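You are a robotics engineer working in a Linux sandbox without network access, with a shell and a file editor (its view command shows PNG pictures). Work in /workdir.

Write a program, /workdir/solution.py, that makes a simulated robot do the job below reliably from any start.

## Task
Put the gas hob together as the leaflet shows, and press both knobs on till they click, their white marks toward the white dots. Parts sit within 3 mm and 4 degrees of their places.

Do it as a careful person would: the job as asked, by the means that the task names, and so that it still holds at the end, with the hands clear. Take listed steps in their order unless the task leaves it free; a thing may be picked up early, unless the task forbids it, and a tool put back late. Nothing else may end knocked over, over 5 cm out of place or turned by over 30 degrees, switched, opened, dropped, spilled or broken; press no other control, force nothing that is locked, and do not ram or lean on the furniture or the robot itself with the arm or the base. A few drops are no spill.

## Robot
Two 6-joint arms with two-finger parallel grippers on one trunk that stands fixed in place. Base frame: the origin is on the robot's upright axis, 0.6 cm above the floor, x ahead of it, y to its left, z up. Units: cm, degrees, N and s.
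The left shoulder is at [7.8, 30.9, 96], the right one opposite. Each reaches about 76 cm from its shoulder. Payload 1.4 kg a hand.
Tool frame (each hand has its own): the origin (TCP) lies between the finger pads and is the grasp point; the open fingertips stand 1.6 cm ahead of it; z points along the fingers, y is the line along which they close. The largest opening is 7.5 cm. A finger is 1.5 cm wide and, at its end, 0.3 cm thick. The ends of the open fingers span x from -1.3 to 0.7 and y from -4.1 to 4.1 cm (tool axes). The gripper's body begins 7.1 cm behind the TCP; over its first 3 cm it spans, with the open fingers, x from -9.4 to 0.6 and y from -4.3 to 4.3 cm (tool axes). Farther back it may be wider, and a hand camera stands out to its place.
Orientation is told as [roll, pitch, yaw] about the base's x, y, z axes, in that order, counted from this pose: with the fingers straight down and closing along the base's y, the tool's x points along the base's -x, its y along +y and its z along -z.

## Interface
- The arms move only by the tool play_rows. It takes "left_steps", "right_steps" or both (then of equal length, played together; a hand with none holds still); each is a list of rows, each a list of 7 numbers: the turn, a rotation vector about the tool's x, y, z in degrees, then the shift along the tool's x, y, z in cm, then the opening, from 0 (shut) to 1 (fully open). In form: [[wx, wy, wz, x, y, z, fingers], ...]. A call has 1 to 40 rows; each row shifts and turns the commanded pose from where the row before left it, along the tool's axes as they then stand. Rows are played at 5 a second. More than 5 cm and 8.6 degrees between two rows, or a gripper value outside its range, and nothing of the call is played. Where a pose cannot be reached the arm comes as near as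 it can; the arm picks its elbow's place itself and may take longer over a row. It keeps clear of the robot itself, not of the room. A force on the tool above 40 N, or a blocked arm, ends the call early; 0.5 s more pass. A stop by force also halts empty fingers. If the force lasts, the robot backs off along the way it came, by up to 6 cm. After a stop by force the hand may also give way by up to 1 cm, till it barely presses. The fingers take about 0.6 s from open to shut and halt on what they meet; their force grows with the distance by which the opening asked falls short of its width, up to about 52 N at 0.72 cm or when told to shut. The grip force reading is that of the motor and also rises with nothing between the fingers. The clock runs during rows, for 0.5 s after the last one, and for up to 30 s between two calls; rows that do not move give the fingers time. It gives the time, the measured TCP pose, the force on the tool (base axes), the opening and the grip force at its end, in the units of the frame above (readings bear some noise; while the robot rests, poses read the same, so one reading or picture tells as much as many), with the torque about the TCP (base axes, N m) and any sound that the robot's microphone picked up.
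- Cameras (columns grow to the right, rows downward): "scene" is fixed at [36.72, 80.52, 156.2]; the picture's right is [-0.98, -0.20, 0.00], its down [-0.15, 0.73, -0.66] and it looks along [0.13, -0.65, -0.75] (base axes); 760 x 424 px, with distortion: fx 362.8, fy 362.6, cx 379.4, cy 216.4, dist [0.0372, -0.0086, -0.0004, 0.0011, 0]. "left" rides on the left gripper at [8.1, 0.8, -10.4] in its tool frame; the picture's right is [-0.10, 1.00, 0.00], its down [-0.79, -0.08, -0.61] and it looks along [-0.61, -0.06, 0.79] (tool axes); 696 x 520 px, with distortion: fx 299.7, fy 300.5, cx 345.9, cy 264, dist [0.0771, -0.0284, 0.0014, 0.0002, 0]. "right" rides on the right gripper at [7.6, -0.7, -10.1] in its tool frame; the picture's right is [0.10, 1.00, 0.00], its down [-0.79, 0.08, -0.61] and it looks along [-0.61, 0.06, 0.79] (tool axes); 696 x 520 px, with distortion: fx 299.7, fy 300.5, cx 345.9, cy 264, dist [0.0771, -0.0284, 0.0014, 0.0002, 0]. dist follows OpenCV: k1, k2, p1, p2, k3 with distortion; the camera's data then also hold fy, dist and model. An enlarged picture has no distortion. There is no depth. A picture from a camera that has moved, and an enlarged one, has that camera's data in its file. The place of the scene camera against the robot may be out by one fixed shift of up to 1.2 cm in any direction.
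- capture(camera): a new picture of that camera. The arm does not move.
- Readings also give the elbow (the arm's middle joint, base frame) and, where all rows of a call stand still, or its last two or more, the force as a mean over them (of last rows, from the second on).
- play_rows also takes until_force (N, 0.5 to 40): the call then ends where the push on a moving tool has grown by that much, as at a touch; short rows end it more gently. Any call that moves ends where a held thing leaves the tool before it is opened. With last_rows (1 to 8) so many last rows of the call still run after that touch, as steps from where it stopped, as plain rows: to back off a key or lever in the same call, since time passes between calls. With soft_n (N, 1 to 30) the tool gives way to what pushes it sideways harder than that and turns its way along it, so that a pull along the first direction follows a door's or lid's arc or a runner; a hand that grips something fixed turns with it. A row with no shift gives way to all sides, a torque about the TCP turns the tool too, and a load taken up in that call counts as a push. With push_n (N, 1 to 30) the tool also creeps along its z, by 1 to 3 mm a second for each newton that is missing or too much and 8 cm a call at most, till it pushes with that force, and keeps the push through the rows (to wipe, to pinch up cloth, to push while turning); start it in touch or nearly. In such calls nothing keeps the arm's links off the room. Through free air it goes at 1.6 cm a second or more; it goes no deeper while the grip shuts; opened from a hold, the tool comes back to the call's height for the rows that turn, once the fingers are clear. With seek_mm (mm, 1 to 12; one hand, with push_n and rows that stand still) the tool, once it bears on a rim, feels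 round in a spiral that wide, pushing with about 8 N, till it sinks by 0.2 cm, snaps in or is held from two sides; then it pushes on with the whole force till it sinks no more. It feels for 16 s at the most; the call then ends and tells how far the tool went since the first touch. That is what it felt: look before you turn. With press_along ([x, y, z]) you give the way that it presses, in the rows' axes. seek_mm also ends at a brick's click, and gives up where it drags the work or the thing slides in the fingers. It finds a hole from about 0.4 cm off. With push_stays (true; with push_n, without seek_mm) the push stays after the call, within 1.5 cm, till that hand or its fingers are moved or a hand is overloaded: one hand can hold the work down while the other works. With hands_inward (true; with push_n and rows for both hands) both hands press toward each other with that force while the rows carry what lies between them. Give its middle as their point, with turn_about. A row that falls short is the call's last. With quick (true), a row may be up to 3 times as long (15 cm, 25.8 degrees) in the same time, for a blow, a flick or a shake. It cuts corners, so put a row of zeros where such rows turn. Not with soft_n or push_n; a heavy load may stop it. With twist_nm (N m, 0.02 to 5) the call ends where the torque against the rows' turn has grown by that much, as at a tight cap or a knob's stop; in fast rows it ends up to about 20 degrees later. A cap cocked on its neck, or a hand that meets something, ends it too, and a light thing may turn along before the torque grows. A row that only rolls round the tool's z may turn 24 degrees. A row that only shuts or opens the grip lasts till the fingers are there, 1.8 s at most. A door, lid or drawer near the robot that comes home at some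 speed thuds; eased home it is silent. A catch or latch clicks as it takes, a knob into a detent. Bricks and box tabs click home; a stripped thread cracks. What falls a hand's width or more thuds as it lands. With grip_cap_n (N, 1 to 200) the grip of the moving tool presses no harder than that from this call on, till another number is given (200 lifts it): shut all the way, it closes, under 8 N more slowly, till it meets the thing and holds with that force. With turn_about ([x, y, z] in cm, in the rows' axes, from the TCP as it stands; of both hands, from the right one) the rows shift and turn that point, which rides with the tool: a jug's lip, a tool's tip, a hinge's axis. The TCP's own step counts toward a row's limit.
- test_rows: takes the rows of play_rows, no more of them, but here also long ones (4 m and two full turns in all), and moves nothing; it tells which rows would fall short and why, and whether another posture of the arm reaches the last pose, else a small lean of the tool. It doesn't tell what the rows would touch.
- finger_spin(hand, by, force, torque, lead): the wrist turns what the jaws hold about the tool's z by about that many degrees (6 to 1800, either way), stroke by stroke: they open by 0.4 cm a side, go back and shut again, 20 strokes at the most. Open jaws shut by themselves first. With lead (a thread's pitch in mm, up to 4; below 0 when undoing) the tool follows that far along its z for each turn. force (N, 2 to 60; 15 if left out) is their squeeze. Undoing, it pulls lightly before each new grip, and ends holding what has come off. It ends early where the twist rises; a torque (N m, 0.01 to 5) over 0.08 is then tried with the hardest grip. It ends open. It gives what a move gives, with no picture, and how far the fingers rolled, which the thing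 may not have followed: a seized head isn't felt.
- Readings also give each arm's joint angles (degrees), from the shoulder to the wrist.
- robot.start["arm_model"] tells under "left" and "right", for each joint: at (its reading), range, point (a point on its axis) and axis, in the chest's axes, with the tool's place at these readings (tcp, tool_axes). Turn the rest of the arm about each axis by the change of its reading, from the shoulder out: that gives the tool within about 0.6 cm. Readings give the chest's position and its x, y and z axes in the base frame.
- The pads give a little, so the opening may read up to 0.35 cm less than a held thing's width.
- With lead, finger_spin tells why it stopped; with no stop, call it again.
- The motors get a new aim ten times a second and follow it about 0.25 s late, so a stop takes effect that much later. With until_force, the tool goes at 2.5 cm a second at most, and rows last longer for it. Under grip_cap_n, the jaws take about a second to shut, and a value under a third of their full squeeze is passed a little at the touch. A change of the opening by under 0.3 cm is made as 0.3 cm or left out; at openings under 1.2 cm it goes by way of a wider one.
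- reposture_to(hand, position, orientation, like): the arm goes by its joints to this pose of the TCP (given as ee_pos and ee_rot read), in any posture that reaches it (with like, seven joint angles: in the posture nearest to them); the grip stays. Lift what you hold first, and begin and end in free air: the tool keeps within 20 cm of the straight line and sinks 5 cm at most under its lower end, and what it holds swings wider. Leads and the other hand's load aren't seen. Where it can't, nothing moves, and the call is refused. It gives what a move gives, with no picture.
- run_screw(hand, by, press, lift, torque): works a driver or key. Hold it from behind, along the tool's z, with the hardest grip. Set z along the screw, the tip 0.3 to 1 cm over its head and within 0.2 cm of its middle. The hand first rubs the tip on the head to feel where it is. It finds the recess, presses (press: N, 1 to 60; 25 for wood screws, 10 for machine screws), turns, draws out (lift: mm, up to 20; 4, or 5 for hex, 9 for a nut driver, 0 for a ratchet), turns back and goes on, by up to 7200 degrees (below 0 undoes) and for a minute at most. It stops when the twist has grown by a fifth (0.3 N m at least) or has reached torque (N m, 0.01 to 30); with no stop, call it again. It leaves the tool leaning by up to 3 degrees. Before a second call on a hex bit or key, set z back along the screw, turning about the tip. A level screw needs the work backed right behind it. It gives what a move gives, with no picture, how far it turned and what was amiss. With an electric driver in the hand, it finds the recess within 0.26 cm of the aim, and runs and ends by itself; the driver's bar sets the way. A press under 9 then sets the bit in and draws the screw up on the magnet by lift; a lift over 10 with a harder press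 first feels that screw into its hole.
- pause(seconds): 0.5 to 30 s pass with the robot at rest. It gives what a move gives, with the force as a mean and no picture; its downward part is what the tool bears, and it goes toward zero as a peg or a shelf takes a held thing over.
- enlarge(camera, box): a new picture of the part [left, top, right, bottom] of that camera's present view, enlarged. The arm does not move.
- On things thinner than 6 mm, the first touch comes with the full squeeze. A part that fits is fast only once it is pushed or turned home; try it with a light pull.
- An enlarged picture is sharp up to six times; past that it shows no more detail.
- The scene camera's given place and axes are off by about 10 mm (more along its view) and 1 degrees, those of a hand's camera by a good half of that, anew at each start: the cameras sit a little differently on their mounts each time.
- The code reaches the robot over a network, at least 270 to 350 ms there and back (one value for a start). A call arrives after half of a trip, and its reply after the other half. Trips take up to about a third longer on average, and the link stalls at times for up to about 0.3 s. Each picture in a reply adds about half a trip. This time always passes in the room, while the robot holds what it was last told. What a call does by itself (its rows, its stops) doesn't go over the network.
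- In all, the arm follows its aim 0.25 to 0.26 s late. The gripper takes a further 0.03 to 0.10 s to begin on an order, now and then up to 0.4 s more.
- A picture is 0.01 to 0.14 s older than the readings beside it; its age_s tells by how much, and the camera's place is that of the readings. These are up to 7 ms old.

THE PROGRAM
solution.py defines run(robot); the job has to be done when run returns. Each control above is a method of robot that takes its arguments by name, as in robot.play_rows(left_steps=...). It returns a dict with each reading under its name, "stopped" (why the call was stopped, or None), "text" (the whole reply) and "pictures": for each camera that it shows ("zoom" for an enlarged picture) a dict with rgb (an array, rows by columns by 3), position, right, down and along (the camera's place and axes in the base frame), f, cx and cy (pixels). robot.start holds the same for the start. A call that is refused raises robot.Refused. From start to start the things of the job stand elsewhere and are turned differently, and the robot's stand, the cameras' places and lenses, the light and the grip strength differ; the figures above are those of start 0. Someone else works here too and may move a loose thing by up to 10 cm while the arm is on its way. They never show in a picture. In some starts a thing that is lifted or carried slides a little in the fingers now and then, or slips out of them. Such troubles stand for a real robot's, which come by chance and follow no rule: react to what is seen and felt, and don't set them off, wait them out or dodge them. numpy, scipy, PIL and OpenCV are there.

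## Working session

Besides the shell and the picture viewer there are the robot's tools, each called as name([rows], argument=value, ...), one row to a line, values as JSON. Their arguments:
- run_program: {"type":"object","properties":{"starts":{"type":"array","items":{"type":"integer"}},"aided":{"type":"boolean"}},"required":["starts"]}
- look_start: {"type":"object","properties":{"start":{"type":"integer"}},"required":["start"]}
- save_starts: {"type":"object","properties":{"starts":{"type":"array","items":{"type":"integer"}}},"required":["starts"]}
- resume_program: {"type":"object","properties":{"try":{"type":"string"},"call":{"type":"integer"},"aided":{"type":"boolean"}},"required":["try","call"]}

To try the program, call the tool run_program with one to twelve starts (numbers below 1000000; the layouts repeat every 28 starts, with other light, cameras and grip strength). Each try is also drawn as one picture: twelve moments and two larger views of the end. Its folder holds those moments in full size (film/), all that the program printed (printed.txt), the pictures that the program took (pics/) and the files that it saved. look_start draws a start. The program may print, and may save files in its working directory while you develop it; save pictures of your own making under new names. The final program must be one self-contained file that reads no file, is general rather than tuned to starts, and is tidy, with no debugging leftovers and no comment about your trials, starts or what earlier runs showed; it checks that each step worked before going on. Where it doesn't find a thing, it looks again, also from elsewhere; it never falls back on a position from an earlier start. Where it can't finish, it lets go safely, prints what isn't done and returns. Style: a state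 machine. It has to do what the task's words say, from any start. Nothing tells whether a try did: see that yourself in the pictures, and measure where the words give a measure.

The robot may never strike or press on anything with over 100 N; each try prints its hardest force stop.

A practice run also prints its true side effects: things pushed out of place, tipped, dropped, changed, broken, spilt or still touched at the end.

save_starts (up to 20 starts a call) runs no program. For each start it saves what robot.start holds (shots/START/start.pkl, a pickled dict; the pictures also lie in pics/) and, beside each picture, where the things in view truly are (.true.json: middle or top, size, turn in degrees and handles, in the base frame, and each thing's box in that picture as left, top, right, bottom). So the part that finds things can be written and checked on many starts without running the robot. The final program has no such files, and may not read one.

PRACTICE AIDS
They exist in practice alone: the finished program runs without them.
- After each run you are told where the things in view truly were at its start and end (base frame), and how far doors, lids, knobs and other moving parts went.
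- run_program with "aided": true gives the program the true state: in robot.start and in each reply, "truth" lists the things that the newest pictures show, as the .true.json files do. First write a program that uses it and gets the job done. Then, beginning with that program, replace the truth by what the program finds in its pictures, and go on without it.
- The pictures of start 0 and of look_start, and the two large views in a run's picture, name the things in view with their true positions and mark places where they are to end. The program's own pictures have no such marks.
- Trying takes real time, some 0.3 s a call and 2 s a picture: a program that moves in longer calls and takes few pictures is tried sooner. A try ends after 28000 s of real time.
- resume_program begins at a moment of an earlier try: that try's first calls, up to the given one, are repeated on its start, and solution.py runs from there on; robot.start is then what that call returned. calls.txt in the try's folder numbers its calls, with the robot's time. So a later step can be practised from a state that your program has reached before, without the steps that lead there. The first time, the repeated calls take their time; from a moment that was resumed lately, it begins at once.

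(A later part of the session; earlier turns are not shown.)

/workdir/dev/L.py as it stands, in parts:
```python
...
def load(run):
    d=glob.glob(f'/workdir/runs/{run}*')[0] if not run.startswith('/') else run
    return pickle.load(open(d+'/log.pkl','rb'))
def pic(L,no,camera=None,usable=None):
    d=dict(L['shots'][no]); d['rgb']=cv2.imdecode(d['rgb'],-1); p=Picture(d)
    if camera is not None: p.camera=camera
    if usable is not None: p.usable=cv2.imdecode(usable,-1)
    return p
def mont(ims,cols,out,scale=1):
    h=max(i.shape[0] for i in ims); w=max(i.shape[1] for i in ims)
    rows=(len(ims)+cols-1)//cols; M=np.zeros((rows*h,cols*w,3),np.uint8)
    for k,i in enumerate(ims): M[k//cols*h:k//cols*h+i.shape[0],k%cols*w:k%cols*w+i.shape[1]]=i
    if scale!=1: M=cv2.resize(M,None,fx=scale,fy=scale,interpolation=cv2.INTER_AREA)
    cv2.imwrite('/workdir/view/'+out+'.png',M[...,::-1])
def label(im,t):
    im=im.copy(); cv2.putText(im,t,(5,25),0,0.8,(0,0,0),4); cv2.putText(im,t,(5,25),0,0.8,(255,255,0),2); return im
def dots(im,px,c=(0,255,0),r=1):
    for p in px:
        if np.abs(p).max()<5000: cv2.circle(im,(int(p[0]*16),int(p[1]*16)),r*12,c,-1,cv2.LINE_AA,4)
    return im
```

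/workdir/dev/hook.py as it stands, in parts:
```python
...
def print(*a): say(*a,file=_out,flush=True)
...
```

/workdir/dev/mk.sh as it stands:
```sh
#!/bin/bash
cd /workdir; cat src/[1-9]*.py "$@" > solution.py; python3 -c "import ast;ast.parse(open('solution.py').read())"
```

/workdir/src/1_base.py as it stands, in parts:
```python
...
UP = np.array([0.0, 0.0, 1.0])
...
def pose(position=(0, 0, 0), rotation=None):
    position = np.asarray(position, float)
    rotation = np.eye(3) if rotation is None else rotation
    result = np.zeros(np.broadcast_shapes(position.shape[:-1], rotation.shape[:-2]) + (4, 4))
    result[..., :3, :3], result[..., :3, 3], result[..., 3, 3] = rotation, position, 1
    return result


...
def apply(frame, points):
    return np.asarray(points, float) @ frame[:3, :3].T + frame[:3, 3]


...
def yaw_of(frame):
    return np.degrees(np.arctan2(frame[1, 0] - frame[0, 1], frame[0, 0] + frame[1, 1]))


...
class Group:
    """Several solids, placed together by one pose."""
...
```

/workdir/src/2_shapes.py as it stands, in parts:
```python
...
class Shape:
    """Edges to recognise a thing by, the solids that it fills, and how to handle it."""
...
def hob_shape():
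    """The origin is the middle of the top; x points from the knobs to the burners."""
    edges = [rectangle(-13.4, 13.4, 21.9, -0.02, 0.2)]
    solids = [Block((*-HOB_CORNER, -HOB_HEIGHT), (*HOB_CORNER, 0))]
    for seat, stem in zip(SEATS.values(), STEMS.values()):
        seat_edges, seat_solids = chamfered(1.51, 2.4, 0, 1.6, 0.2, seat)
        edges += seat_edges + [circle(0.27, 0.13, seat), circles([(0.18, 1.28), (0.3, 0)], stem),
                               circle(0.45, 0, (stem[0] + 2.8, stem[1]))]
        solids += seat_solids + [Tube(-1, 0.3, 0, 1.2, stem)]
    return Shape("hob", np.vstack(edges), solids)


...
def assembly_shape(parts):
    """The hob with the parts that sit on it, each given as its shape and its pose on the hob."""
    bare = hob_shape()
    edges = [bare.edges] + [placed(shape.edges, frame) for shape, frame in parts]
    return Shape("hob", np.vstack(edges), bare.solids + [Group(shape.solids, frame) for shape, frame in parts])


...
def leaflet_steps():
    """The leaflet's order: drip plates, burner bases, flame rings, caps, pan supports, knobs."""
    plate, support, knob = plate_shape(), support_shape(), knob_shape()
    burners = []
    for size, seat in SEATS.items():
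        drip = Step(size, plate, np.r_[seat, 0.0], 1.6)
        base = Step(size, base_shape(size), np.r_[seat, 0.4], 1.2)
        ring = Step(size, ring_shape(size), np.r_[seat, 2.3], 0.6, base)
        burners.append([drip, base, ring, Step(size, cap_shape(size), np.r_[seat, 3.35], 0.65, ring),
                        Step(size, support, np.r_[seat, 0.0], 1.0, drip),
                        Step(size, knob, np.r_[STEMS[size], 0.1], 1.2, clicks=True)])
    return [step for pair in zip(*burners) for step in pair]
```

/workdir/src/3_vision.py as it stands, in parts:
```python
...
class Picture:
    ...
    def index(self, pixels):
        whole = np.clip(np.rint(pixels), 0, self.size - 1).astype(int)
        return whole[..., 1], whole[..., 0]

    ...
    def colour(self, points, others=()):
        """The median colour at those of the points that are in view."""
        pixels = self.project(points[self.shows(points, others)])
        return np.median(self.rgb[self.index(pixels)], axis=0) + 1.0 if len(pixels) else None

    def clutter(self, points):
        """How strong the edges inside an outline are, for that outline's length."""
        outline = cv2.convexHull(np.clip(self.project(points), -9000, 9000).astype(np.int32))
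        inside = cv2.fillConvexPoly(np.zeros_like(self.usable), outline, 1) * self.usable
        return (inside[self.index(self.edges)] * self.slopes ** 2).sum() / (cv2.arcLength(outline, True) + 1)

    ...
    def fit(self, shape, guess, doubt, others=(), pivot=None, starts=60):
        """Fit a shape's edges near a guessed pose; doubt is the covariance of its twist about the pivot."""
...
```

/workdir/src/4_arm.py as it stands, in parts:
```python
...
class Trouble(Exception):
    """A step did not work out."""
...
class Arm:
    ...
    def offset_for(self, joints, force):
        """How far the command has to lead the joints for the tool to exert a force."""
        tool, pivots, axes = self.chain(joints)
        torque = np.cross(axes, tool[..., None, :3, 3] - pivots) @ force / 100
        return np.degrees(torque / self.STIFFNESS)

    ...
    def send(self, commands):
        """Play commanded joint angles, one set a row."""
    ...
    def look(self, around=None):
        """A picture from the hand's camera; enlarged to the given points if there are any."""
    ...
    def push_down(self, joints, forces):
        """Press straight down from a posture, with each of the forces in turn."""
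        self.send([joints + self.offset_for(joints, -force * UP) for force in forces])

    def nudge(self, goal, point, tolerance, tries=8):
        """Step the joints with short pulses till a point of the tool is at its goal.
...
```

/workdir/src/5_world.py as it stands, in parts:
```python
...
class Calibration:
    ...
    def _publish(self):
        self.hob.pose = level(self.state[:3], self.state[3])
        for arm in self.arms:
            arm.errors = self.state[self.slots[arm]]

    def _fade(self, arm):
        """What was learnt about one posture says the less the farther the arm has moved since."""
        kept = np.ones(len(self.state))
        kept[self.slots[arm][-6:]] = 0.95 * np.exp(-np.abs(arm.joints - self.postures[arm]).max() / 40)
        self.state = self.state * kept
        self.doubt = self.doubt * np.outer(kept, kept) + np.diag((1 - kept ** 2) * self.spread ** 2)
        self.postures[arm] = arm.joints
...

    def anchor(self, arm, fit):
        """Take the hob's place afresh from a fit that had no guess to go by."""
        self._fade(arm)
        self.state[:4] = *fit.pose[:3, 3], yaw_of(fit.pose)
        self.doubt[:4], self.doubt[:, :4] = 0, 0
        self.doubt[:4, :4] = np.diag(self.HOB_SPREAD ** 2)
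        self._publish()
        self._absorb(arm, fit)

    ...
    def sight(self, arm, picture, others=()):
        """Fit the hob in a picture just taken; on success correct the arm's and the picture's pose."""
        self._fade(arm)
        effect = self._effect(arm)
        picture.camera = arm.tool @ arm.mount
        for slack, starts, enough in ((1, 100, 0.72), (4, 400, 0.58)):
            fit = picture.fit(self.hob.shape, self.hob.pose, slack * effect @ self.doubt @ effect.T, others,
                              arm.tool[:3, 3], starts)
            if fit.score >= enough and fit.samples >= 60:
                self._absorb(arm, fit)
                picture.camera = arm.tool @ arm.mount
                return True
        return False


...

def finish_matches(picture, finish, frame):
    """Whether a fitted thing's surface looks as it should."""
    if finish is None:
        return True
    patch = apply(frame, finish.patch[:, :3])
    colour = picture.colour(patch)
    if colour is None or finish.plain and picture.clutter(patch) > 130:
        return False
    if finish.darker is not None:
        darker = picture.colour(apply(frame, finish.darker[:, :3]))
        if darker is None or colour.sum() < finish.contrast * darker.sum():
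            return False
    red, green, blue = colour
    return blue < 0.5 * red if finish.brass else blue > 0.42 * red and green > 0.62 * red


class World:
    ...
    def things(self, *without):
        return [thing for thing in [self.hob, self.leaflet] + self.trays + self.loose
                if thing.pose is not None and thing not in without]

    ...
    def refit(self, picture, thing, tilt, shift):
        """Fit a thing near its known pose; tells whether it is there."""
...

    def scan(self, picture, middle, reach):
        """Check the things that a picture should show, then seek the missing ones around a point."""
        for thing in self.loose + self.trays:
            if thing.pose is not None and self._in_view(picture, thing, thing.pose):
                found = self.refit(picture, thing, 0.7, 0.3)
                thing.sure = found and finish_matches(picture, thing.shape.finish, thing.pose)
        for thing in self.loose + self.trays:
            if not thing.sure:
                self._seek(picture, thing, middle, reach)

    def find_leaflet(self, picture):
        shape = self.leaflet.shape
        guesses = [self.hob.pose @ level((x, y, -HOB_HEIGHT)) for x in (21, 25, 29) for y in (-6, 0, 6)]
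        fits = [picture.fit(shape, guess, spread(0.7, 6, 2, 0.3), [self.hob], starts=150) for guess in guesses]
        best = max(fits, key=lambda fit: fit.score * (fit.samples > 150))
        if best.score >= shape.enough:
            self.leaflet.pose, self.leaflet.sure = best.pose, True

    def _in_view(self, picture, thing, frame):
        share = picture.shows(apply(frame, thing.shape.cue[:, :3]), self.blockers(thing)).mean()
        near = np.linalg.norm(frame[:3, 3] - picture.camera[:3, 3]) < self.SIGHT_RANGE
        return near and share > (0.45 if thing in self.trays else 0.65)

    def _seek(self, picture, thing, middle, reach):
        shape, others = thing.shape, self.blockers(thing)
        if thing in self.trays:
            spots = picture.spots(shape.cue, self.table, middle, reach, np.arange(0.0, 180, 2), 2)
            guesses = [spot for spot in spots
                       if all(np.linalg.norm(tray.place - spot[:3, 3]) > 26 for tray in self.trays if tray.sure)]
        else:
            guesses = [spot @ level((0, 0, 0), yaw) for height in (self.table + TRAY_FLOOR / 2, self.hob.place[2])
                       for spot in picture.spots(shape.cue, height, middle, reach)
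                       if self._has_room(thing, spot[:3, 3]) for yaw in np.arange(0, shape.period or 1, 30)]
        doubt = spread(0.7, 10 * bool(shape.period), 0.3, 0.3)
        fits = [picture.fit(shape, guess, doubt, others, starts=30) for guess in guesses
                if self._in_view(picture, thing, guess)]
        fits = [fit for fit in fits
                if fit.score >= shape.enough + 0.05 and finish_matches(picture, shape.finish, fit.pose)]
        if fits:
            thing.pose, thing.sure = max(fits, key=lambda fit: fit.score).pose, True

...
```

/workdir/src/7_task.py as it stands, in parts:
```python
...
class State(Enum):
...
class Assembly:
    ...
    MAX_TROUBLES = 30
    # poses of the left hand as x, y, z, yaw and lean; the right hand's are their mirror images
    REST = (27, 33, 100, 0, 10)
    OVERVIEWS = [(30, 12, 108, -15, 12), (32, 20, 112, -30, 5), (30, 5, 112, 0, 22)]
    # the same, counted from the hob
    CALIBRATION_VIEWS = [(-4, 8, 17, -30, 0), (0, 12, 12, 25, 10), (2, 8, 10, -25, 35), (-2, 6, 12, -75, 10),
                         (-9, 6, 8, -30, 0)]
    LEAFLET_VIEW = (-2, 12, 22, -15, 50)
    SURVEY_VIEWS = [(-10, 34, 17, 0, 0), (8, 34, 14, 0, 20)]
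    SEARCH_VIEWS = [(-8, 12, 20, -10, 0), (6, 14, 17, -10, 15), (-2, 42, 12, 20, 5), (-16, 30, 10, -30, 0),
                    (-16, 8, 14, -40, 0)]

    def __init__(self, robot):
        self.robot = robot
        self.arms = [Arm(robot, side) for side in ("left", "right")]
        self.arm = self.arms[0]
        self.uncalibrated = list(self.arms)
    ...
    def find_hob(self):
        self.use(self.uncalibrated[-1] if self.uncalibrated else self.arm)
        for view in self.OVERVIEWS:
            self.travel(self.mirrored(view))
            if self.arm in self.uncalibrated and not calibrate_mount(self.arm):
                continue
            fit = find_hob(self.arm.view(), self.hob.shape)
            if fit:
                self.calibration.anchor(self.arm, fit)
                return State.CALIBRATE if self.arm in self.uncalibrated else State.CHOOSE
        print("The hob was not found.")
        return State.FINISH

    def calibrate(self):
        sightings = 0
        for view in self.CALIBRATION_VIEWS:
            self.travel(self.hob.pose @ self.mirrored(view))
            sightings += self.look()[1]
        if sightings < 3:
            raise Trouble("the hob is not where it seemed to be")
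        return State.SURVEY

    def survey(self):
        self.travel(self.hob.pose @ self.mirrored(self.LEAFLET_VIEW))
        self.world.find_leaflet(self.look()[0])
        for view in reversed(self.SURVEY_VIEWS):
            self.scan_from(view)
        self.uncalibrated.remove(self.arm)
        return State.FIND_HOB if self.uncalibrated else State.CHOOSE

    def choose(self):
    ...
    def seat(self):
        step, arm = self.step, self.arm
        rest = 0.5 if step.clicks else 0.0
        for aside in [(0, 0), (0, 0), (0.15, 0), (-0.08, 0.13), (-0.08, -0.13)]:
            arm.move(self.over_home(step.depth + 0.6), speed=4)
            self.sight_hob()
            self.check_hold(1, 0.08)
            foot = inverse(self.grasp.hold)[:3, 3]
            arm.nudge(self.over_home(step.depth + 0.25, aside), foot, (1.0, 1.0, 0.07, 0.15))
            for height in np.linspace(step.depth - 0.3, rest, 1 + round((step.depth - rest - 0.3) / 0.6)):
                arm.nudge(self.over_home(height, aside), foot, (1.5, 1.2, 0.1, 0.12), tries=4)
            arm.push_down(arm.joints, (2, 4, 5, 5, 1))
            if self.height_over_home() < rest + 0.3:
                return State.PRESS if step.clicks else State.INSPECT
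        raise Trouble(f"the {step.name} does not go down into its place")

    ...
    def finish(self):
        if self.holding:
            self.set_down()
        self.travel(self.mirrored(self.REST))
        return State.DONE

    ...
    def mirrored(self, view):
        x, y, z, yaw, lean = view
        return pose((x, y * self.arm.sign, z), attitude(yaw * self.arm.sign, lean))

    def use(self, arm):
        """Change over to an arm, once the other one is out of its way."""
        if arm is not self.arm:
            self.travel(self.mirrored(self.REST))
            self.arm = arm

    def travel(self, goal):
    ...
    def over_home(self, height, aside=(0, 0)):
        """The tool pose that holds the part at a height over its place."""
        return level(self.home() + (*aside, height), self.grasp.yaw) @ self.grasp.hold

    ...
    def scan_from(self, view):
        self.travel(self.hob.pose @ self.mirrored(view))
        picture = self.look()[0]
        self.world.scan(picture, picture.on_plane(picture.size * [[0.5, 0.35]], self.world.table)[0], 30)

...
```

```bash
cd /workdir && cat > dev/v.py <<'E'
# view fits: v.py run scale cols id id ...
exec(open('/workdir/dev/L.py').read())
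L=load(sys.argv[1]); ims=[]
for k in map(int,sys.argv[4:]):
    f=L['log'][k]; p=pic(L,f['no']); ims.append(label(dots(cv2.resize(p.rgb,(696,520)),f['px']*696/p.size[0],r=1),f"{k} {f['name']} {f['score']:.2f}"))
mont(ims,int(sys.argv[3]),'a',float(sys.argv[2]))
E
grep -E "hob sight" runs/014_start1/log.txt | awk '{print $1,$4,$6}' | sed 's/sight<look<//; s/fit#//' | tr '\n' ';' | cut -c1-2500; echo; sed -n '412,449p;682,711p' runs/014_start1/log.txt | cut -c1-190
```

```text
6 calibrate 0.79;7 calibrate 0.86;8 calibrate 0.82;9 calibrate 0.82;10 calibrate 0.86;11 survey 0.82;21 scan_from 0.96;82 scan_from 0.81;149 calibrate 0.75;150 calibrate 0.72;151 calibrate 0.72;152 calibrate 0.76;153 calibrate 0.77;154 calibrate 0.73;155 survey 0.75;165 scan_from 0.96;182 scan_from 0.75;211 locate 0.00;212 locate 0.00;216 pick 0.00;217 pick 0.00;223 sight_hob 0.77;225 sight_hob 0.74;227 sight_hob 0.71;228 sight_hob 0.71;230 locate 0.00;231 locate 0.00;236 pick 0.00;237 pick 0.00;244 sight_hob 0.77;246 sight_hob 0.81;248 sight_hob 0.72;250 locate 0.92;253 pick 0.94;254 pick 0.94;259 locate 0.94;260 locate 0.95;263 pick 0.00;264 pick 0.00;270 sight_hob 0.73;272 sight_hob 0.75;274 sight_hob 0.69;275 sight_hob 0.69;277 locate 0.94;281 pick 0.86;282 pick 0.87;288 sight_hob 0.67;289 sight_hob 0.66;291 sight_hob 0.64;292 sight_hob 0.64;294 sight_hob 0.74;296 locate 0.64;297 locate 0.65;301 pick 0.80;307 sight_hob 0.63;308 sight_hob 0.63;310 sight_hob 0.65;311 sight_hob 0.66;313 sight_hob 0.64;314 sight_hob 0.63;316 sight_hob 0.67;317 sight_hob 0.68;319 locate 0.69;320 locate 0.70;323 pick 0.78;329 sight_hob 0.69;330 sight_hob 0.71;332 sight_hob 0.71;333 sight_hob 0.72;335 sight_hob 0.72;336 sight_hob 0.72;338 locate 0.62;339 locate 0.63;345 pick 0.60;346 pick 0.59;352 sight_hob 0.63;353 sight_hob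 0.63;355 sight_hob 0.64;356 sight_hob 0.64;358 sight_hob 0.64;359 sight_hob 0.64;361 locate 0.68;362 locate 0.69;391 pick 0.65;392 pick 0.67;435 sight_hob 0.71;436 sight_hob 0.70;438 sight_hob 0.71;439 sight_hob 0.71;441 sight_hob 0.71;442 sight_hob 0.72;444 locate 0.00;445 locate 0.00;485 pick 0.00;486 pick 0.00;505 sight_hob 0.57;506 sight_hob 0.57;507 locate 0.00;508 locate 0.00;548 pick 0.00;549 pick 0.00;580 sight_hob 0.59;581 sight_hob 0.58;583 sight_hob 0.56;584 sight_hob 0.57;

== pick left large flame ring (large burner) t454.9 real437
   fit#301 p81 hob sight<look<pick sc 0.80 n 101 d [ 0.22 -0.03  0.01  0.12  0.11  0.21] 0.1s
   fit#302 p81 large flame ring refit<scan<pick sc 0.76 n 450 d [-0.17 -0.14  0.    0.01 -0.27 -0.3 ] 0.1s
   open 3.2 -> 3.16
   fit#303 p82 large flame ring refit<close_look<pick sc 0.79 n 449 d [-0.02 -0.14  0.    0.01  0.01  0.04] 0.1s
   nudge 2 [ 0.4  -0.42 -0.36  0.25  0.09 -0.21] -> [ 0.23  0.03 -0.32 -0.04  0.    0.08] 0.3 F[ 0.1  0.4 -0.1] t469.8
   fit#304 p83 large flame ring refit<close_look<pick sc 0.80 n 450 d [-0.04  0.06 -0.   -0.02 -0.03 -0.03] 0.1s
   nudge 2 [ 0.25 -0.47  0.08  0.3   0.02 -0.28] -> [ 0.5   0.14 -0.04 -0.01  0.04  0.05] 0.6 F[0.1 0.5 0.3] t475.9
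   fit#305 p84 large flame ring refit<close_look<pick sc 0.71 n 450 d [-0.01 -0.    0.   -0.02  0.05  0.01] 0.1s
   nudge 0 [ 0.49  0.14 -0.04 -0.03  0.09  0.06] -> [ 0.49  0.14 -0.04 -0.03  0.09  0.06] 0.9 F[0.1 0.5 0.3] t475.9
   open 0.0 -> 1.67
   fit#306 p85 large flame ring refit<close_look<check_hold sc 0.73 n 449 d [-0.36 -0.17  0.    0.13  0.03  0.02] 0.1s
== carry left large flame ring (large burner) t481.0 real455
   fit#307 p86 hob sight<look<sight_hob sc 0.63 n 450 d [-0.11 -0.02 -0.01 -0.05  0.09  0.  ] 0.3s
   fit#308 p86 hob sight<look<sight_hob sc 0.63 n 449 d [-0.1  -0.03 -0.   -0.05  0.08  0.  ] 0.5s
   fit#309 p87 large flame ring refit<close_look<check_hold sc 0.76 n 448 d [-0.03  0.01  0.   -0.   -0.    0.01] 0.1s
== seat left large flame ring (large burner) t488.4 real466
   fit#310 p88 hob sight<look<sight_hob sc 0.65 n 450 d [-0.02  0.03 -0.05 -0.03 -0.09 -0.05] 0.2s
   fit#311 p88 hob sight<look<sight_hob sc 0.66 n 450 d [-0.03  0.   -0.11 -0.03 -0.09 -0.05] 0.5s
   fit#312 p89 large flame ring refit<close_look<check_hold sc 0.76 n 449 d [-0.04  0.01  0.    0.   -0.   -0.  ] 0.1s
   nudge 3 [-0.31 -0.54  0.03  0.13 -0.16 -0.41] -> [-0.25 -0.62 -0.02 -0.01 -0.06 -0.  ] 0.9 F[ 0.2 -0.1 -1.2] t499.8
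   nudge 1 [-0.25 -0.62 -0.02 -0.01 -0.06 -0.55] -> [-0.31 -1.17 -0.06  0.05 -0.05 -0.09] 0.8 F[ 1.   0.2 -1.2] t501.3
   push 5 [ 0.05  0.28 -0.01 -0.15  0.03 -0.08] [ 0.2  0.2 -0.3]
   height [-0.21  0.08  0.3 ] open 1.67
   fit#313 p90 hob sight<look<sight_hob sc 0.64 n 449 d [-0.01  0.04 -0.01 -0.   -0.04  0.05] 0.3s
   fit#314 p90 hob sight<look<sight_hob sc 0.63 n 450 d [-0.02  0.06 -0.05 -0.   -0.04  0.06] 0.5s
   fit#315 p91 large flame ring refit<close_look<check_hold sc 0.78 n 448 d [-1.37 -0.46 -0.    0.03 -0.04  0.05] 0.1s
   nudge 4 [ 1.42  0.67 -0.12 -0.1  -0.01 -0.45] -> [ 0.16  0.42  0.25  0.    0.02 -0.01] 0.4 F[-0.6  0.4 -1.6] t513.6
   nudge 1 [ 0.16  0.42  0.25  0.    0.02 -0.56] -> [-0.05 -0.24  0.04  0.09 -0.    0.01] 0.9 F[-0.2  0.1 -1.7] t515.0
   push 5 [-0.01  0.28  0.07 -0.07  0.04 -0.05] [-1.5  0.3 -0.8]
   height [-0.17  0.04  0.24] open 1.68
== inspect left large flame ring (large burner) t516.9 real505
   open 3.2 -> 3.18
   open 7.5 -> 7.5
   fit#316 p92 hob sight<look<sight_hob sc 0.67 n 450 d [ 0.01 -0.08 -0.02 -0.03 -0.03 -0.06] 0.3s
   fit#317 p92 hob sight<look<sight_hob sc 0.68 n 449 d [-0.   -0.14 -0.04 -0.05 -0.03 -0.07] 0.5s
   fit#318 p93 large flame ring refit<close_look<inspect sc 0.83 n 449 d [ 0.03 -0.37 -0.    0.06 -0.05 -0.42] 0.1s
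   SEATED large flame ring (large burner) [-0.08 -0.05 -0.17] 0.2 0.0
== pick left pan support (large burner) t759.1 real766
   fit#485 p135 hob sight<look<pick sc 0.00 n 0 d [ 0.  0. -0.  0.  0.  0.] 0.0s
   fit#486 p135 hob sight<look<pick sc 0.00 n 0 d [ 0.  0. -0.  0.  0.  0.] 0.0s
   fit#487 p135 pan support refit<scan<pick sc 0.73 n 450 d [ 0.1  -0.29  0.07 -0.07  0.13  0.07] 0.1s
   fit#488 p135 tray refit<scan<pick sc 0.97 n 262 d [0.16 0.01 0.18 0.72 0.2  0.09] 0.1s
   fit#489 p135 knob _seek<scan<pick sc 0.14 n 176 d [-0.05  0.03 -1.11  0.05  0.17  0.06] 0.1s
   fit#490 p135 knob _seek<scan<pick sc 0.14 n 167 d [ 0.03 -0.04 -2.26  0.01 -0.36 -0.06] 0.1s
   fit#491 p135 knob _seek<scan<pick sc 0.12 n 168 d [-0.04  0.02  6.74  0.11  0.11  0.05] 0.1s
   fit#492 p135 knob _seek<scan<pick sc 0.12 n 163 d [-0.    0.04  5.88  0.18 -0.16 -0.01] 0.1s
   fit#493 p135 knob _seek<scan<pick sc 0.14 n 159 d [ 0.01  0.06 10.48  0.17  0.04  0.1 ] 0.0s
   fit#494 p135 knob _seek<scan<pick sc 0.20 n 172 d [ 0.05  0.08  5.64  0.31 -0.06 -0.05] 0.0s
   fit#495 p135 knob _seek<scan<pick sc 0.15 n 179 d [-0.04  0.04 -2.23  0.04  0.16  0.04] 0.1s
   fit#496 p135 knob _seek<scan<pick sc 0.13 n 172 d [ 0.   -0.   -1.02 -0.16 -0.03 -0.1 ] 0.1s
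   fit#497 p135 knob _seek<scan<pick sc 0.12 n 168 d [-0.01  0.01 10.53 -0.01  0.1  -0.02] 0.1s
   fit#498 p135 knob _seek<scan<pick sc 0.10 n 167 d [-0.    0.07  6.23  0.08 -0.02 -0.01] 0.1s
   fit#499 p135 knob _seek<scan<pick sc 0.16 n 167 d [ 0.03  0.01 -0.19  0.12 -0.3  -0.09] 0.0s
   fit#500 p135 knob _seek<scan<pick sc 0.20 n 170 d [ 0.04  0.09  4.81  0.31 -0.07 -0.02] 0.0s
   open 2.2 -> 2.16
   fit#501 p136 pan support refit<close_look<pick sc 0.77 n 450 d [-0.1   0.09  0.04 -0.03 -0.   -0.01] 0.2s
   nudge 1 [ 0.7  -0.83  0.24  0.35  0.2  -0.16] -> [ 0.38 -0.19  0.06  0.13 -0.01 -0.16] 0.9 F[ 0.  -0.2 -0.2] t775.5
   fit#502 p137 pan support refit<close_look<pick sc 0.75 n 450 d [ 0.02 -0.05  0.12  0.01  0.03  0.05] 0.1s
   nudge 1 [ 0.73 -0.8  -0.15  0.32  0.32 -0.09] -> [-0.03 -0.05 -0.24 -0.04 -0.08  0.04] 0.6 F[ 1.   0.  -1.2] t780.5
   fit#503 p138 pan support refit<close_look<pick sc 0.76 n 450 d [-0.02  0.04 -0.04 -0.01 -0.03  0.  ] 0.1s
   nudge 0 [-0.05 -0.01 -0.28 -0.05 -0.11  0.04] -> [-0.05 -0.01 -0.28 -0.05 -0.11  0.04] 0.9 F[ 1.   0.  -1.2] t780.5
   open 0.0 -> 0.54
   fit#504 p139 pan support refit<close_look<check_hold sc 0.75 n 450 d [ 0.04  0.02  0.07 -0.03  0.02  0.  ] 0.1s
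== carry left pan support (large burner) t785.8 real786
   fit#505 p140 hob sight<look<sight_hob sc 0.57 n 450 d [-0.07 -0.14  0.09 -0.04  0.21 -0.02] 0.3s
   fit#506 p140 hob sight<look<sight_hob sc 0.57 n 450 d [-0.09 -0.19  0.12 -0.05  0.21 -0.02] 0.5s
CARRY: the hob is not where it was
```

```bash
cd /workdir && python3 dev/v.py 014_start1 0.75 3 505 312 318 357 360 391 436 443 226; sed -n '533,566p' runs/014_start1/log.txt | grep -v "_seek" | cut -c1-170; sed -n '566,625p' runs/014_start1/log.txt | grep -v "_seek" | cut -c1-170
```

```text
== choose left large burner cap (large burner) t669.0 real676
== locate left small burner cap (small burner) t669.0 real676
   fit#361 p120 hob sight<look<locate sc 0.68 n 445 d [ 0.03 -0.13 -0.22  0.09  0.16 -0.21] 0.3s
   fit#362 p120 hob sight<look<locate sc 0.69 n 445 d [ 0.16 -0.29 -0.18  0.16  0.24 -0.32] 0.5s
   fit#363 p120 knob refit<scan<locate sc 0.68 n 131 d [-0.15 -0.13 -1.13 -1.21 -0.08  0.04] 0.1s
   fit#364 p120 small burner cap refit<scan<locate sc 0.51 n 94 d [-0.01 -0.03 -0.   -0.92  0.33 -0.46] 0.0s
   fit#365 p120 tray refit<scan<locate sc 0.92 n 197 d [-0.01  0.53  0.18 -0.11  0.29 -0.26] 0.1s
   fit#390 p121 small burner cap refit<close_look<locate sc 0.70 n 194 d [ 0.47 -1.53 -0.   -0.37  0.06  0.5 ] 0.1s
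== plan right small burner cap (small burner) t679.0 real686
   grasp right 0 [ -0. -15.  -0.] 1.0 False part [ 39.   -23.74  75.05] 1.7
   grasp right 0 [ -0. -15.  -0.] 1.0 False part [ 39.   -23.74  75.05] 1.7
== pick right small burner cap (small burner) t679.0 real687
   fit#391 p122 hob sight<look<pick sc 0.65 n 414 d [-0.03 -0.08 -0.08  0.27 -0.03  0.  ] 0.3s
   fit#392 p122 hob sight<look<pick sc 0.67 n 415 d [-0.05 -0.22  0.36  0.48 -0.01 -0.02] 0.5s
   fit#393 p122 small burner cap refit<scan<pick sc 0.71 n 110 d [-0.07  0.3   0.   -0.34 -0.08 -0.03] 0.0s
   fit#394 p122 tray refit<scan<pick sc 0.95 n 178 d [ 0.05  0.01 -0.51  0.13 -0.09 -0.04] 0.1s
   open 5.9 -> 5.9
   fit#431 p123 small burner cap refit<close_look<pick sc 0.72 n 194 d [-0.3   1.34  0.   -0.16  0.01  0.19] 0.1s
   nudge 1 [ 0.06 -0.51  0.17  0.17 -0.02 -0.04] -> [ 0.18 -0.15 -0.39  0.02 -0.04 -0.07] 0.3 F[-0.4 -0.3 -0.4] t696.7
   fit#432 p124 small burner cap refit<close_look<pick sc 0.77 n 193 d [-0.12  0.33  0.   -0.06  0.07  0.05] 0.1s
   nudge 0 [ 0.01 -0.39  0.19  0.13  0.01 -0.08] -> [ 0.01 -0.39  0.19  0.13  0.01 -0.08] 1.0 F[ 0.5 -1.2 -0.2] t699.8
   fit#433 p125 small burner cap refit<close_look<pick sc 0.75 n 193 d [-0.08  0.19  0.   -0.04  0.   -0.  ] 0.1s
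   nudge 3 [-0.06 -0.21  0.19  0.1   0.02 -0.08] -> [-0.07 -0.14  0.08  0.06 -0.01  0.01] 0.5 F[-0.1 -0.2 -0.4] t704.8
   open 0.0 -> 4.11
   fit#434 p126 small burner cap refit<close_look<check_hold sc 0.80 n 137 d [-0.05  0.08  0.   -0.    0.02  0.03] 0.0s
== carry right small burner cap (small burner) t709.1 real708
   fit#435 p127 hob sight<look<sight_hob sc 0.71 n 449 d [ 0.22 -0.14  0.04 -0.14 -0.13  0.01] 0.3s
   fit#436 p127 hob sight<look<sight_hob sc 0.70 n 450 d [ 0.24 -0.19  0.05 -0.15 -0.13  0.01] 0.5s
   fit#437 p128 small burner cap refit<close_look<check_hold sc 0.81 n 136 d [ 0.11 -0.28  0.    0.02  0.01 -0.01] 0.0s
== seat right small burner cap (small burner) t716.9 real717
   fit#438 p129 hob sight<look<sight_hob sc 0.71 n 449 d [ 0.06 -0.01  0.05 -0.03  0.01  0.01] 0.3s
   fit#439 p129 hob sight<look<sight_hob sc 0.71 n 450 d [ 0.08 -0.05  0.09 -0.03  0.01  0.01] 0.5s
   fit#440 p130 small burner cap refit<close_look<check_hold sc 0.77 n 137 d [ 0.15  0.46 -0.    0.01  0.02 -0.04] 0.0s
   nudge 6 [ 0.23 -0.86  0.18 -0.04  0.1  -0.05] -> [ 0.07 -0.99  0.12 -0.01  0.02 -0.05] 1.0 F[-1.8  0.1 -0.3] t733.0
```

View /workdir/view/a.png

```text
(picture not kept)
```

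```bash
cd /workdir && cat > dev/q.py <<'E'
exec(open('/workdir/dev/L.py').read())
L=load('014_start1')
for k,f in enumerate(L['log']):
    if f['name'] in('knob','pan support','tray') and f['score']>.45 and (f['pose'][1,3]<0 or f['name']=='knob') and ('_seek' not in f['by']): print(k,f['no'],f['name'],f['by'][:25],round(f['score'],2),f['pose'][:3,3],round(yaw_of(f['pose']),1))
E
python3 dev/q.py | awk '!s[$2 $3]++' | head -30; sed -n '273,292p' runs/014_start1/log.txt | cut -c1-160; ls runs/014_start1/film | head -20
```

```text
341 107 knob refit<scan<locate<g 0.61 [23.63 34.47 75.17] -60.6
363 120 knob refit<scan<locate<g 0.68 [ 30.72 -24.78  74.93] 39.5
365 120 tray refit<scan<locate<g 0.92 [ 47.01 -32.41  73.96] 4.7
394 122 tray refit<scan<pick<g 0.95 [ 47.14 -32.5   73.92] 4.2
== pick right drip plate (small burner) t203.9 real181
   fit#236 p39 hob sight<look<pick sc 0.00 n 0 d [0. 0. 0. 0. 0. 0.] 0.0s
   fit#237 p39 hob sight<look<pick sc 0.00 n 0 d [0. 0. 0. 0. 0. 0.] 0.0s
   fit#238 p39 drip plate refit<scan<pick sc 0.82 n 449 d [-0.11  0.03  0.   -0.02  0.1  -0.  ] 0.1s
   fit#239 p39 small burner base refit<scan<pick sc 0.76 n 449 d [ 0.04  0.01 -0.   -0.08  0.08  0.07] 0.1s
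   open 7.2 -> 7.21
   fit#240 p40 drip plate refit<close_look<pick sc 0.82 n 449 d [ 0.17 -0.11  0.    0.    0.02  0.03] 0.1s
   nudge 0 [-0.02 -0.21 -0.1   0.09 -0.1  -0.26] -> [-0.02 -0.21 -0.1   0.09 -0.1  -0.26] 0.9 F[-2.1  0.4  0.5] t214.5
   fit#241 p41 drip plate refit<close_look<pick sc 0.83 n 449 d [-0.01  0.05  0.   -0.02 -0.08 -0.02] 0.1s
   nudge 3 [-0.04 -0.16  0.22  0.08  0.11 -0.23] -> [-0.4   0.07  0.18  0.04  0.   -0.05] 0.7 F[-0.5  0.   1.1] t222.2
   fit#242 p42 drip plate refit<close_look<pick sc 0.82 n 450 d [ 0.04 -0.01  0.   -0.    0.07  0.01] 0.1s
   nudge 0 [-0.36  0.05  0.18  0.04  0.07 -0.04] -> [-0.36  0.05  0.18  0.04  0.07 -0.04] 0.7 F[-0.5  0.   1.1] t222.2
   open 0.0 -> 5.59
   fit#243 p43 drip plate refit<close_look<check_hold sc 0.82 n 448 d [-0.07 -0.03  0.   -0.03 -0.07  0.01] 0.1s
== carry right drip plate (small burner) t227.5 real203
   fit#244 p44 hob sight<look<sight_hob sc 0.77 n 450 d [ 0.06 -0.05 -0.47  2.53 -0.06 -0.2 ] 0.2s
   fit#245 p45 drip plate refit<close_look<check_hold sc 0.82 n 449 d [ 0.01  0.04  0.   -0.    0.    0.  ] 0.1s
== seat right drip plate (small burner) t236.8 real215
   fit#246 p46 hob sight<look<sight_hob sc 0.81 n 449 d [ 0.11 -0.03 -0.04  0.05  0.02  0.01] 0.2s
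   fit#247 p47 drip plate refit<close_look<check_hold sc 0.80 n 448 d [-0.03  0.01  0.   -0.   -0.   -0.  ] 0.1s
00_0s.png
01_43s.png
02_71s.png
03_107s.png
04_162s.png
05_228s.png
06_283s.png
07_393s.png
08_542s.png
09_717s.png
10_796s.png
11_900s.png
```

```bash
cd /workdir && grep -E "fit#(18[2-9]|19[0-9]|20[0-9]|210) " runs/014_start1/log.txt | awk '{print $1,$2,$3,$4,$5,$6,$7,$8}' | sed 's/_seek<scan<scan_from//' | tr '\n' ';'; grep -E "knob" runs/014_start1/log.txt | grep -E "p(107|108|109|120) " | cut -c1-150 | head; python3 dev/v.py 014_start1 0.75 3 182 341 363
```

```text
fit#182 p23 hob sight<look<scan_from sc 0.75 n 326;fit#183 p23 large burner base refit<scan<scan_from sc 0.45;fit#184 p23 large flame ring refit<scan<scan_from sc 0.72;fit#185 p23 pan support  sc 0.73 n;fit#186 p23 pan support  sc 0.73 n;fit#187 p23 pan support  sc 0.72 n;fit#188 p23 pan support  sc 0.14 n;fit#189 p23 pan support  sc 0.16 n;fit#190 p23 pan support  sc 0.16 n;fit#191 p23 pan support  sc 0.12 n;fit#192 p23 pan support  sc 0.12 n;fit#193 p23 pan support  sc 0.12 n;fit#194 p23 large burner base  sc 0.46;fit#195 p23 large burner base  sc 0.22;fit#196 p23 knob  sc 0.35 n 128;fit#197 p23 knob  sc 0.37 n 130;fit#198 p23 knob  sc 0.38 n 130;fit#199 p23 knob  sc 0.55 n 125;fit#200 p23 knob  sc 0.58 n 125;fit#201 p23 knob  sc 0.54 n 127;fit#202 p23 knob  sc 0.34 n 129;fit#203 p23 knob  sc 0.36 n 131;fit#204 p23 knob  sc 0.38 n 131;fit#205 p23 knob  sc 0.54 n 126;fit#206 p23 knob  sc 0.61 n 125;fit#207 p23 knob  sc 0.55 n 126;fit#208 p23 large burner cap  sc 0.81;fit#209 p23 tray  sc 0.95 n 304;fit#210 p23 tray  sc 0.59 n 309;   fit#341 p107 knob refit<scan<locate sc 0.61 n 222 d [-0.09  0.35  3.34  0.83  0.36  0.16] 0.1s
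   fit#363 p120 knob refit<scan<locate sc 0.68 n 131 d [-0.15 -0.13 -1.13 -1.21 -0.08  0.04] 0.1s
   fit#366 p120 knob _seek<scan<locate sc 0.19 n 95 d [ 0.02  0.01  0.21 -0.02 -0.08 -0.04] 0.0s
   fit#367 p120 knob _seek<scan<locate sc 0.19 n 99 d [ 0.01  0.02  2.3  -0.02 -0.06 -0.07] 0.0s
   fit#368 p120 knob _seek<scan<locate sc 0.25 n 92 d [ 0.01 -0.    2.23 -0.01 -0.08 -0.07] 0.0s
   fit#369 p120 knob _seek<scan<locate sc 0.29 n 90 d [ 0.02  0.03  4.85  0.02 -0.19 -0.03] 0.0s
   fit#370 p120 knob _seek<scan<locate sc 0.26 n 84 d [ 0.01 -0.01  1.44 -0.   -0.08 -0.04] 0.0s
   fit#371 p120 knob _seek<scan<locate sc 0.20 n 84 d [-0.02  0.   -3.67 -0.05  0.1   0.04] 0.0s
   fit#372 p120 knob _seek<scan<locate sc 0.17 n 98 d [ 0.02  0.02 -0.09 -0.02 -0.07 -0.05] 0.0s
   fit#373 p120 knob _seek<scan<locate sc 0.19 n 99 d [ 0.03  0.01  1.09 -0.02 -0.05 -0.05] 0.0s
```

View /workdir/view/a.png

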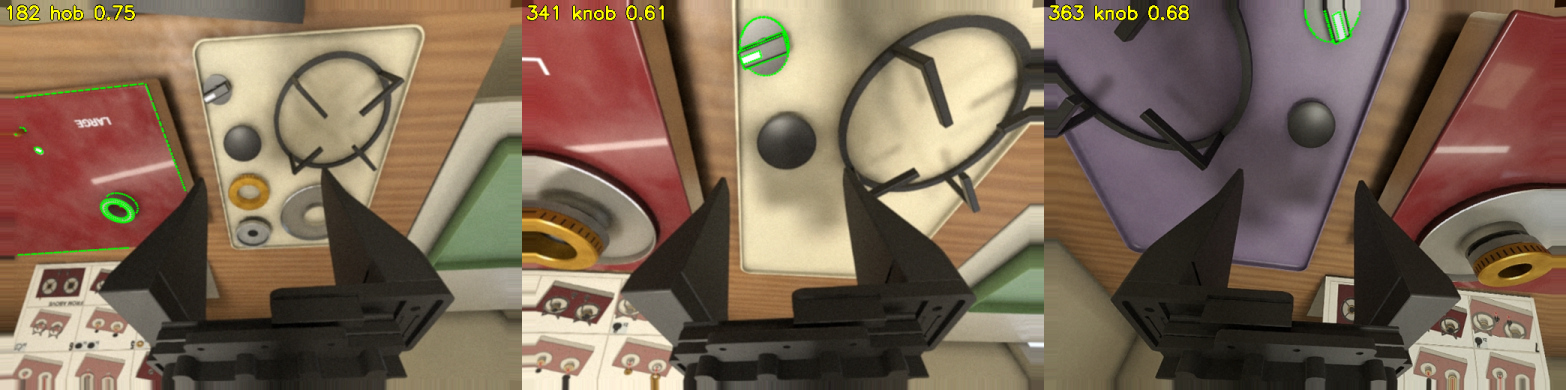

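```bash
cd /workdir && cat > dev/ed.py <<'E'
def ed(p,*pairs):
    p='/workdir/'+p; s=open(p).read()
    for a,b in zip(pairs[::2],pairs[1::2]):
        assert s.count(a)==1,(p,s.count(a),a); s=s.replace(a,b)
    open(p,'w').write(s)
def between(p,a,b,new):
    p='/workdir/'+p; s=open(p).read(); i=s.index(a); j=s.index(b,i+1); open(p,'w').write(s[:i]+new+s[j:])
E
python3 - <<'E'
exec(open('dev/ed.py').read())
ed('src/2_shapes.py','np.r_[seat, 0.4], 1.2)','np.r_[seat, 0.3], 1.3)','np.r_[seat, 2.3]','np.r_[seat, 2.2]','np.r_[seat, 3.35], 0.65','np.r_[seat, 3.2], 0.7',
'return Shape("hob", np.vstack(edges), solids)','return Shape("hob", np.vstack(edges), solids, enough=0.58)',
'''    return Shape("hob", np.vstack(edges), bare.solids + [Group(shape.solids, frame) for shape, frame in parts])''',
'''    solids = bare.solids + [Group(shape.solids, frame) for shape, frame in parts]
    return Shape("hob", np.vstack(edges), solids, enough=0.5)''')
ed('src/5_world.py','for slack, starts, enough in ((1, 100, 0.72), (4, 400, 0.58)):','for slack, starts, surplus in ((1, 100, 0.13), (4, 400, 0)):','fit.score >= enough and','fit.score >= self.hob.shape.enough + surplus and',
'''    def anchor(self, arm, fit):
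        """Take the hob's place afresh from a fit that had no guess to go by."""
        self._fade(arm)
        self.state[:4] = *fit.pose[:3, 3], yaw_of(fit.pose)
        self.doubt[:4], self.doubt[:, :4] = 0, 0
        self.doubt[:4, :4] = np.diag(self.HOB_SPREAD ** 2)
        self._publish()
''','''    def anchor(self, arm, fit, afresh):
        """Take in a fit that had no guess to go by; afresh, the hob's former place is forgotten."""
        if afresh:
            self.state[:4] = *fit.pose[:3, 3], yaw_of(fit.pose)
            self.doubt[:4], self.doubt[:, :4] = 0, 0
            self.doubt[:4, :4] = np.diag(self.HOB_SPREAD ** 2)
        self._fade(arm)
''',
'''def finish_matches(picture, finish, frame):
    """Whether a fitted thing's surface looks as it should."""''','''def finish_matches(picture, finish, frame, if_hidden):
    """Whether a fitted thing's surface looks as it should."""''',
'''    if colour is None or finish.plain and picture.clutter(patch) > 130:
        return False
    if finish.darker is not None:
        darker = picture.colour(apply(frame, finish.darker[:, :3]))
        if darker is None or colour.sum() < finish.contrast * darker.sum():
            return False
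''','''    darker = colour if finish.darker is None else picture.colour(apply(frame, finish.darker[:, :3]))
    if colour is None or darker is None:
        return if_hidden
    if colour.sum() < finish.contrast * darker.sum() or finish.plain and picture.clutter(patch) > 130:
        return False
''',
'shape.finish, fit.pose)]','shape.finish, fit.pose, False)]')
between('src/5_world.py','    def scan(','    def find_leaflet','''    def scan(self, picture, middle, reach):
        """Check the things that a picture should show, then seek the missing ones around a point."""
        known = self.things(self.hob, self.leaflet)
        shown = {thing: thing.place for thing in known if self._in_view(picture, thing, thing.pose)}
        for thing in shown:
            found = self.refit(picture, thing, 0.7, 0.3)
            thing.sure = found and finish_matches(picture, thing.shape.finish, thing.pose, True)
        shifts = [thing.place - before for thing, before in shown.items()
                  if thing.sure and np.linalg.norm(thing.place - before) < 1.2]
        # A shift that they share is the arm's error here, so it holds for their unseen neighbours too.
        for thing in known:
            if shifts and thing not in shown and np.linalg.norm(thing.place - middle) < 25:
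                thing.pose = pose(np.mean(shifts, axis=0)) @ thing.pose
        for thing in self.loose + self.trays:
            if not thing.sure:
                self._seek(picture, thing, middle, reach)

''')
ed('src/4_arm.py','''        self.send([joints + self.offset_for(joints, -force * UP) for force in forces])''','''        offsets = np.outer(forces, self.offset_for(joints, -UP))
        self.send(joints + offsets + np.clip(offsets, -self.FRICTION, self.FRICTION))''')
ed('src/7_task.py','self.calibration.anchor(self.arm, fit)','self.calibration.anchor(self.arm, fit, afresh=len(self.uncalibrated) != 1)',
'''            raise Trouble("the hob is not where it seemed to be")
        return State.SURVEY
''','''            raise Trouble("the hob is not where it seemed to be")
        self.uncalibrated.remove(self.arm)
        return State.FIND_HOB if self.uncalibrated else State.SURVEY
''',
'''        self.travel(self.hob.pose @ self.mirrored(self.LEAFLET_VIEW))
        self.world.find_leaflet(self.look()[0])
        for view in reversed(self.SURVEY_VIEWS):
            self.scan_from(view)
        self.uncalibrated.remove(self.arm)
        return State.FIND_HOB if self.uncalibrated else State.CHOOSE
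''','''        for arm in self.arms:
            self.use(arm)
            if not self.world.leaflet.sure:
                self.travel(self.hob.pose @ self.mirrored(self.LEAFLET_VIEW))
                self.world.find_leaflet(self.look()[0])
            for view in self.SURVEY_VIEWS:
                self.scan_from(view)
        return State.CHOOSE
''','SURVEY_VIEWS = [(-10, 34, 17, 0, 0), (8, 34, 14, 0, 20)]','SURVEY_VIEWS = [(8, 34, 14, 0, 20), (-10, 34, 17, 0, 0)]',
'''1 + round((step.depth - rest - 0.3) / 0.6)):
                arm.nudge(self.over_home(height, aside), foot, (1.5, 1.2, 0.1, 0.12), tries=4)
            arm.push_down(arm.joints, (2, 4, 5, 5, 1))
''','''2 + int((step.depth - rest) / 1.2)):
                arm.nudge(self.over_home(height, aside), foot, (1.5, 1.2, 0.1, 0.1), tries=4)
''')
# start with the arm that surveyed last, and change arms only once for each pair
ed('src/2_shapes.py','''    return [step for pair in zip(*burners) for step in pair]''','''    # Each pair begins on the side on which the last one ended, which spares a change of arms.
    return [step for index, pair in enumerate(zip(*burners)) for step in (pair if index % 2 else pair[::-1])]''')
E
dev/mk.sh dev/hook.py
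```

```text
(no output)
```

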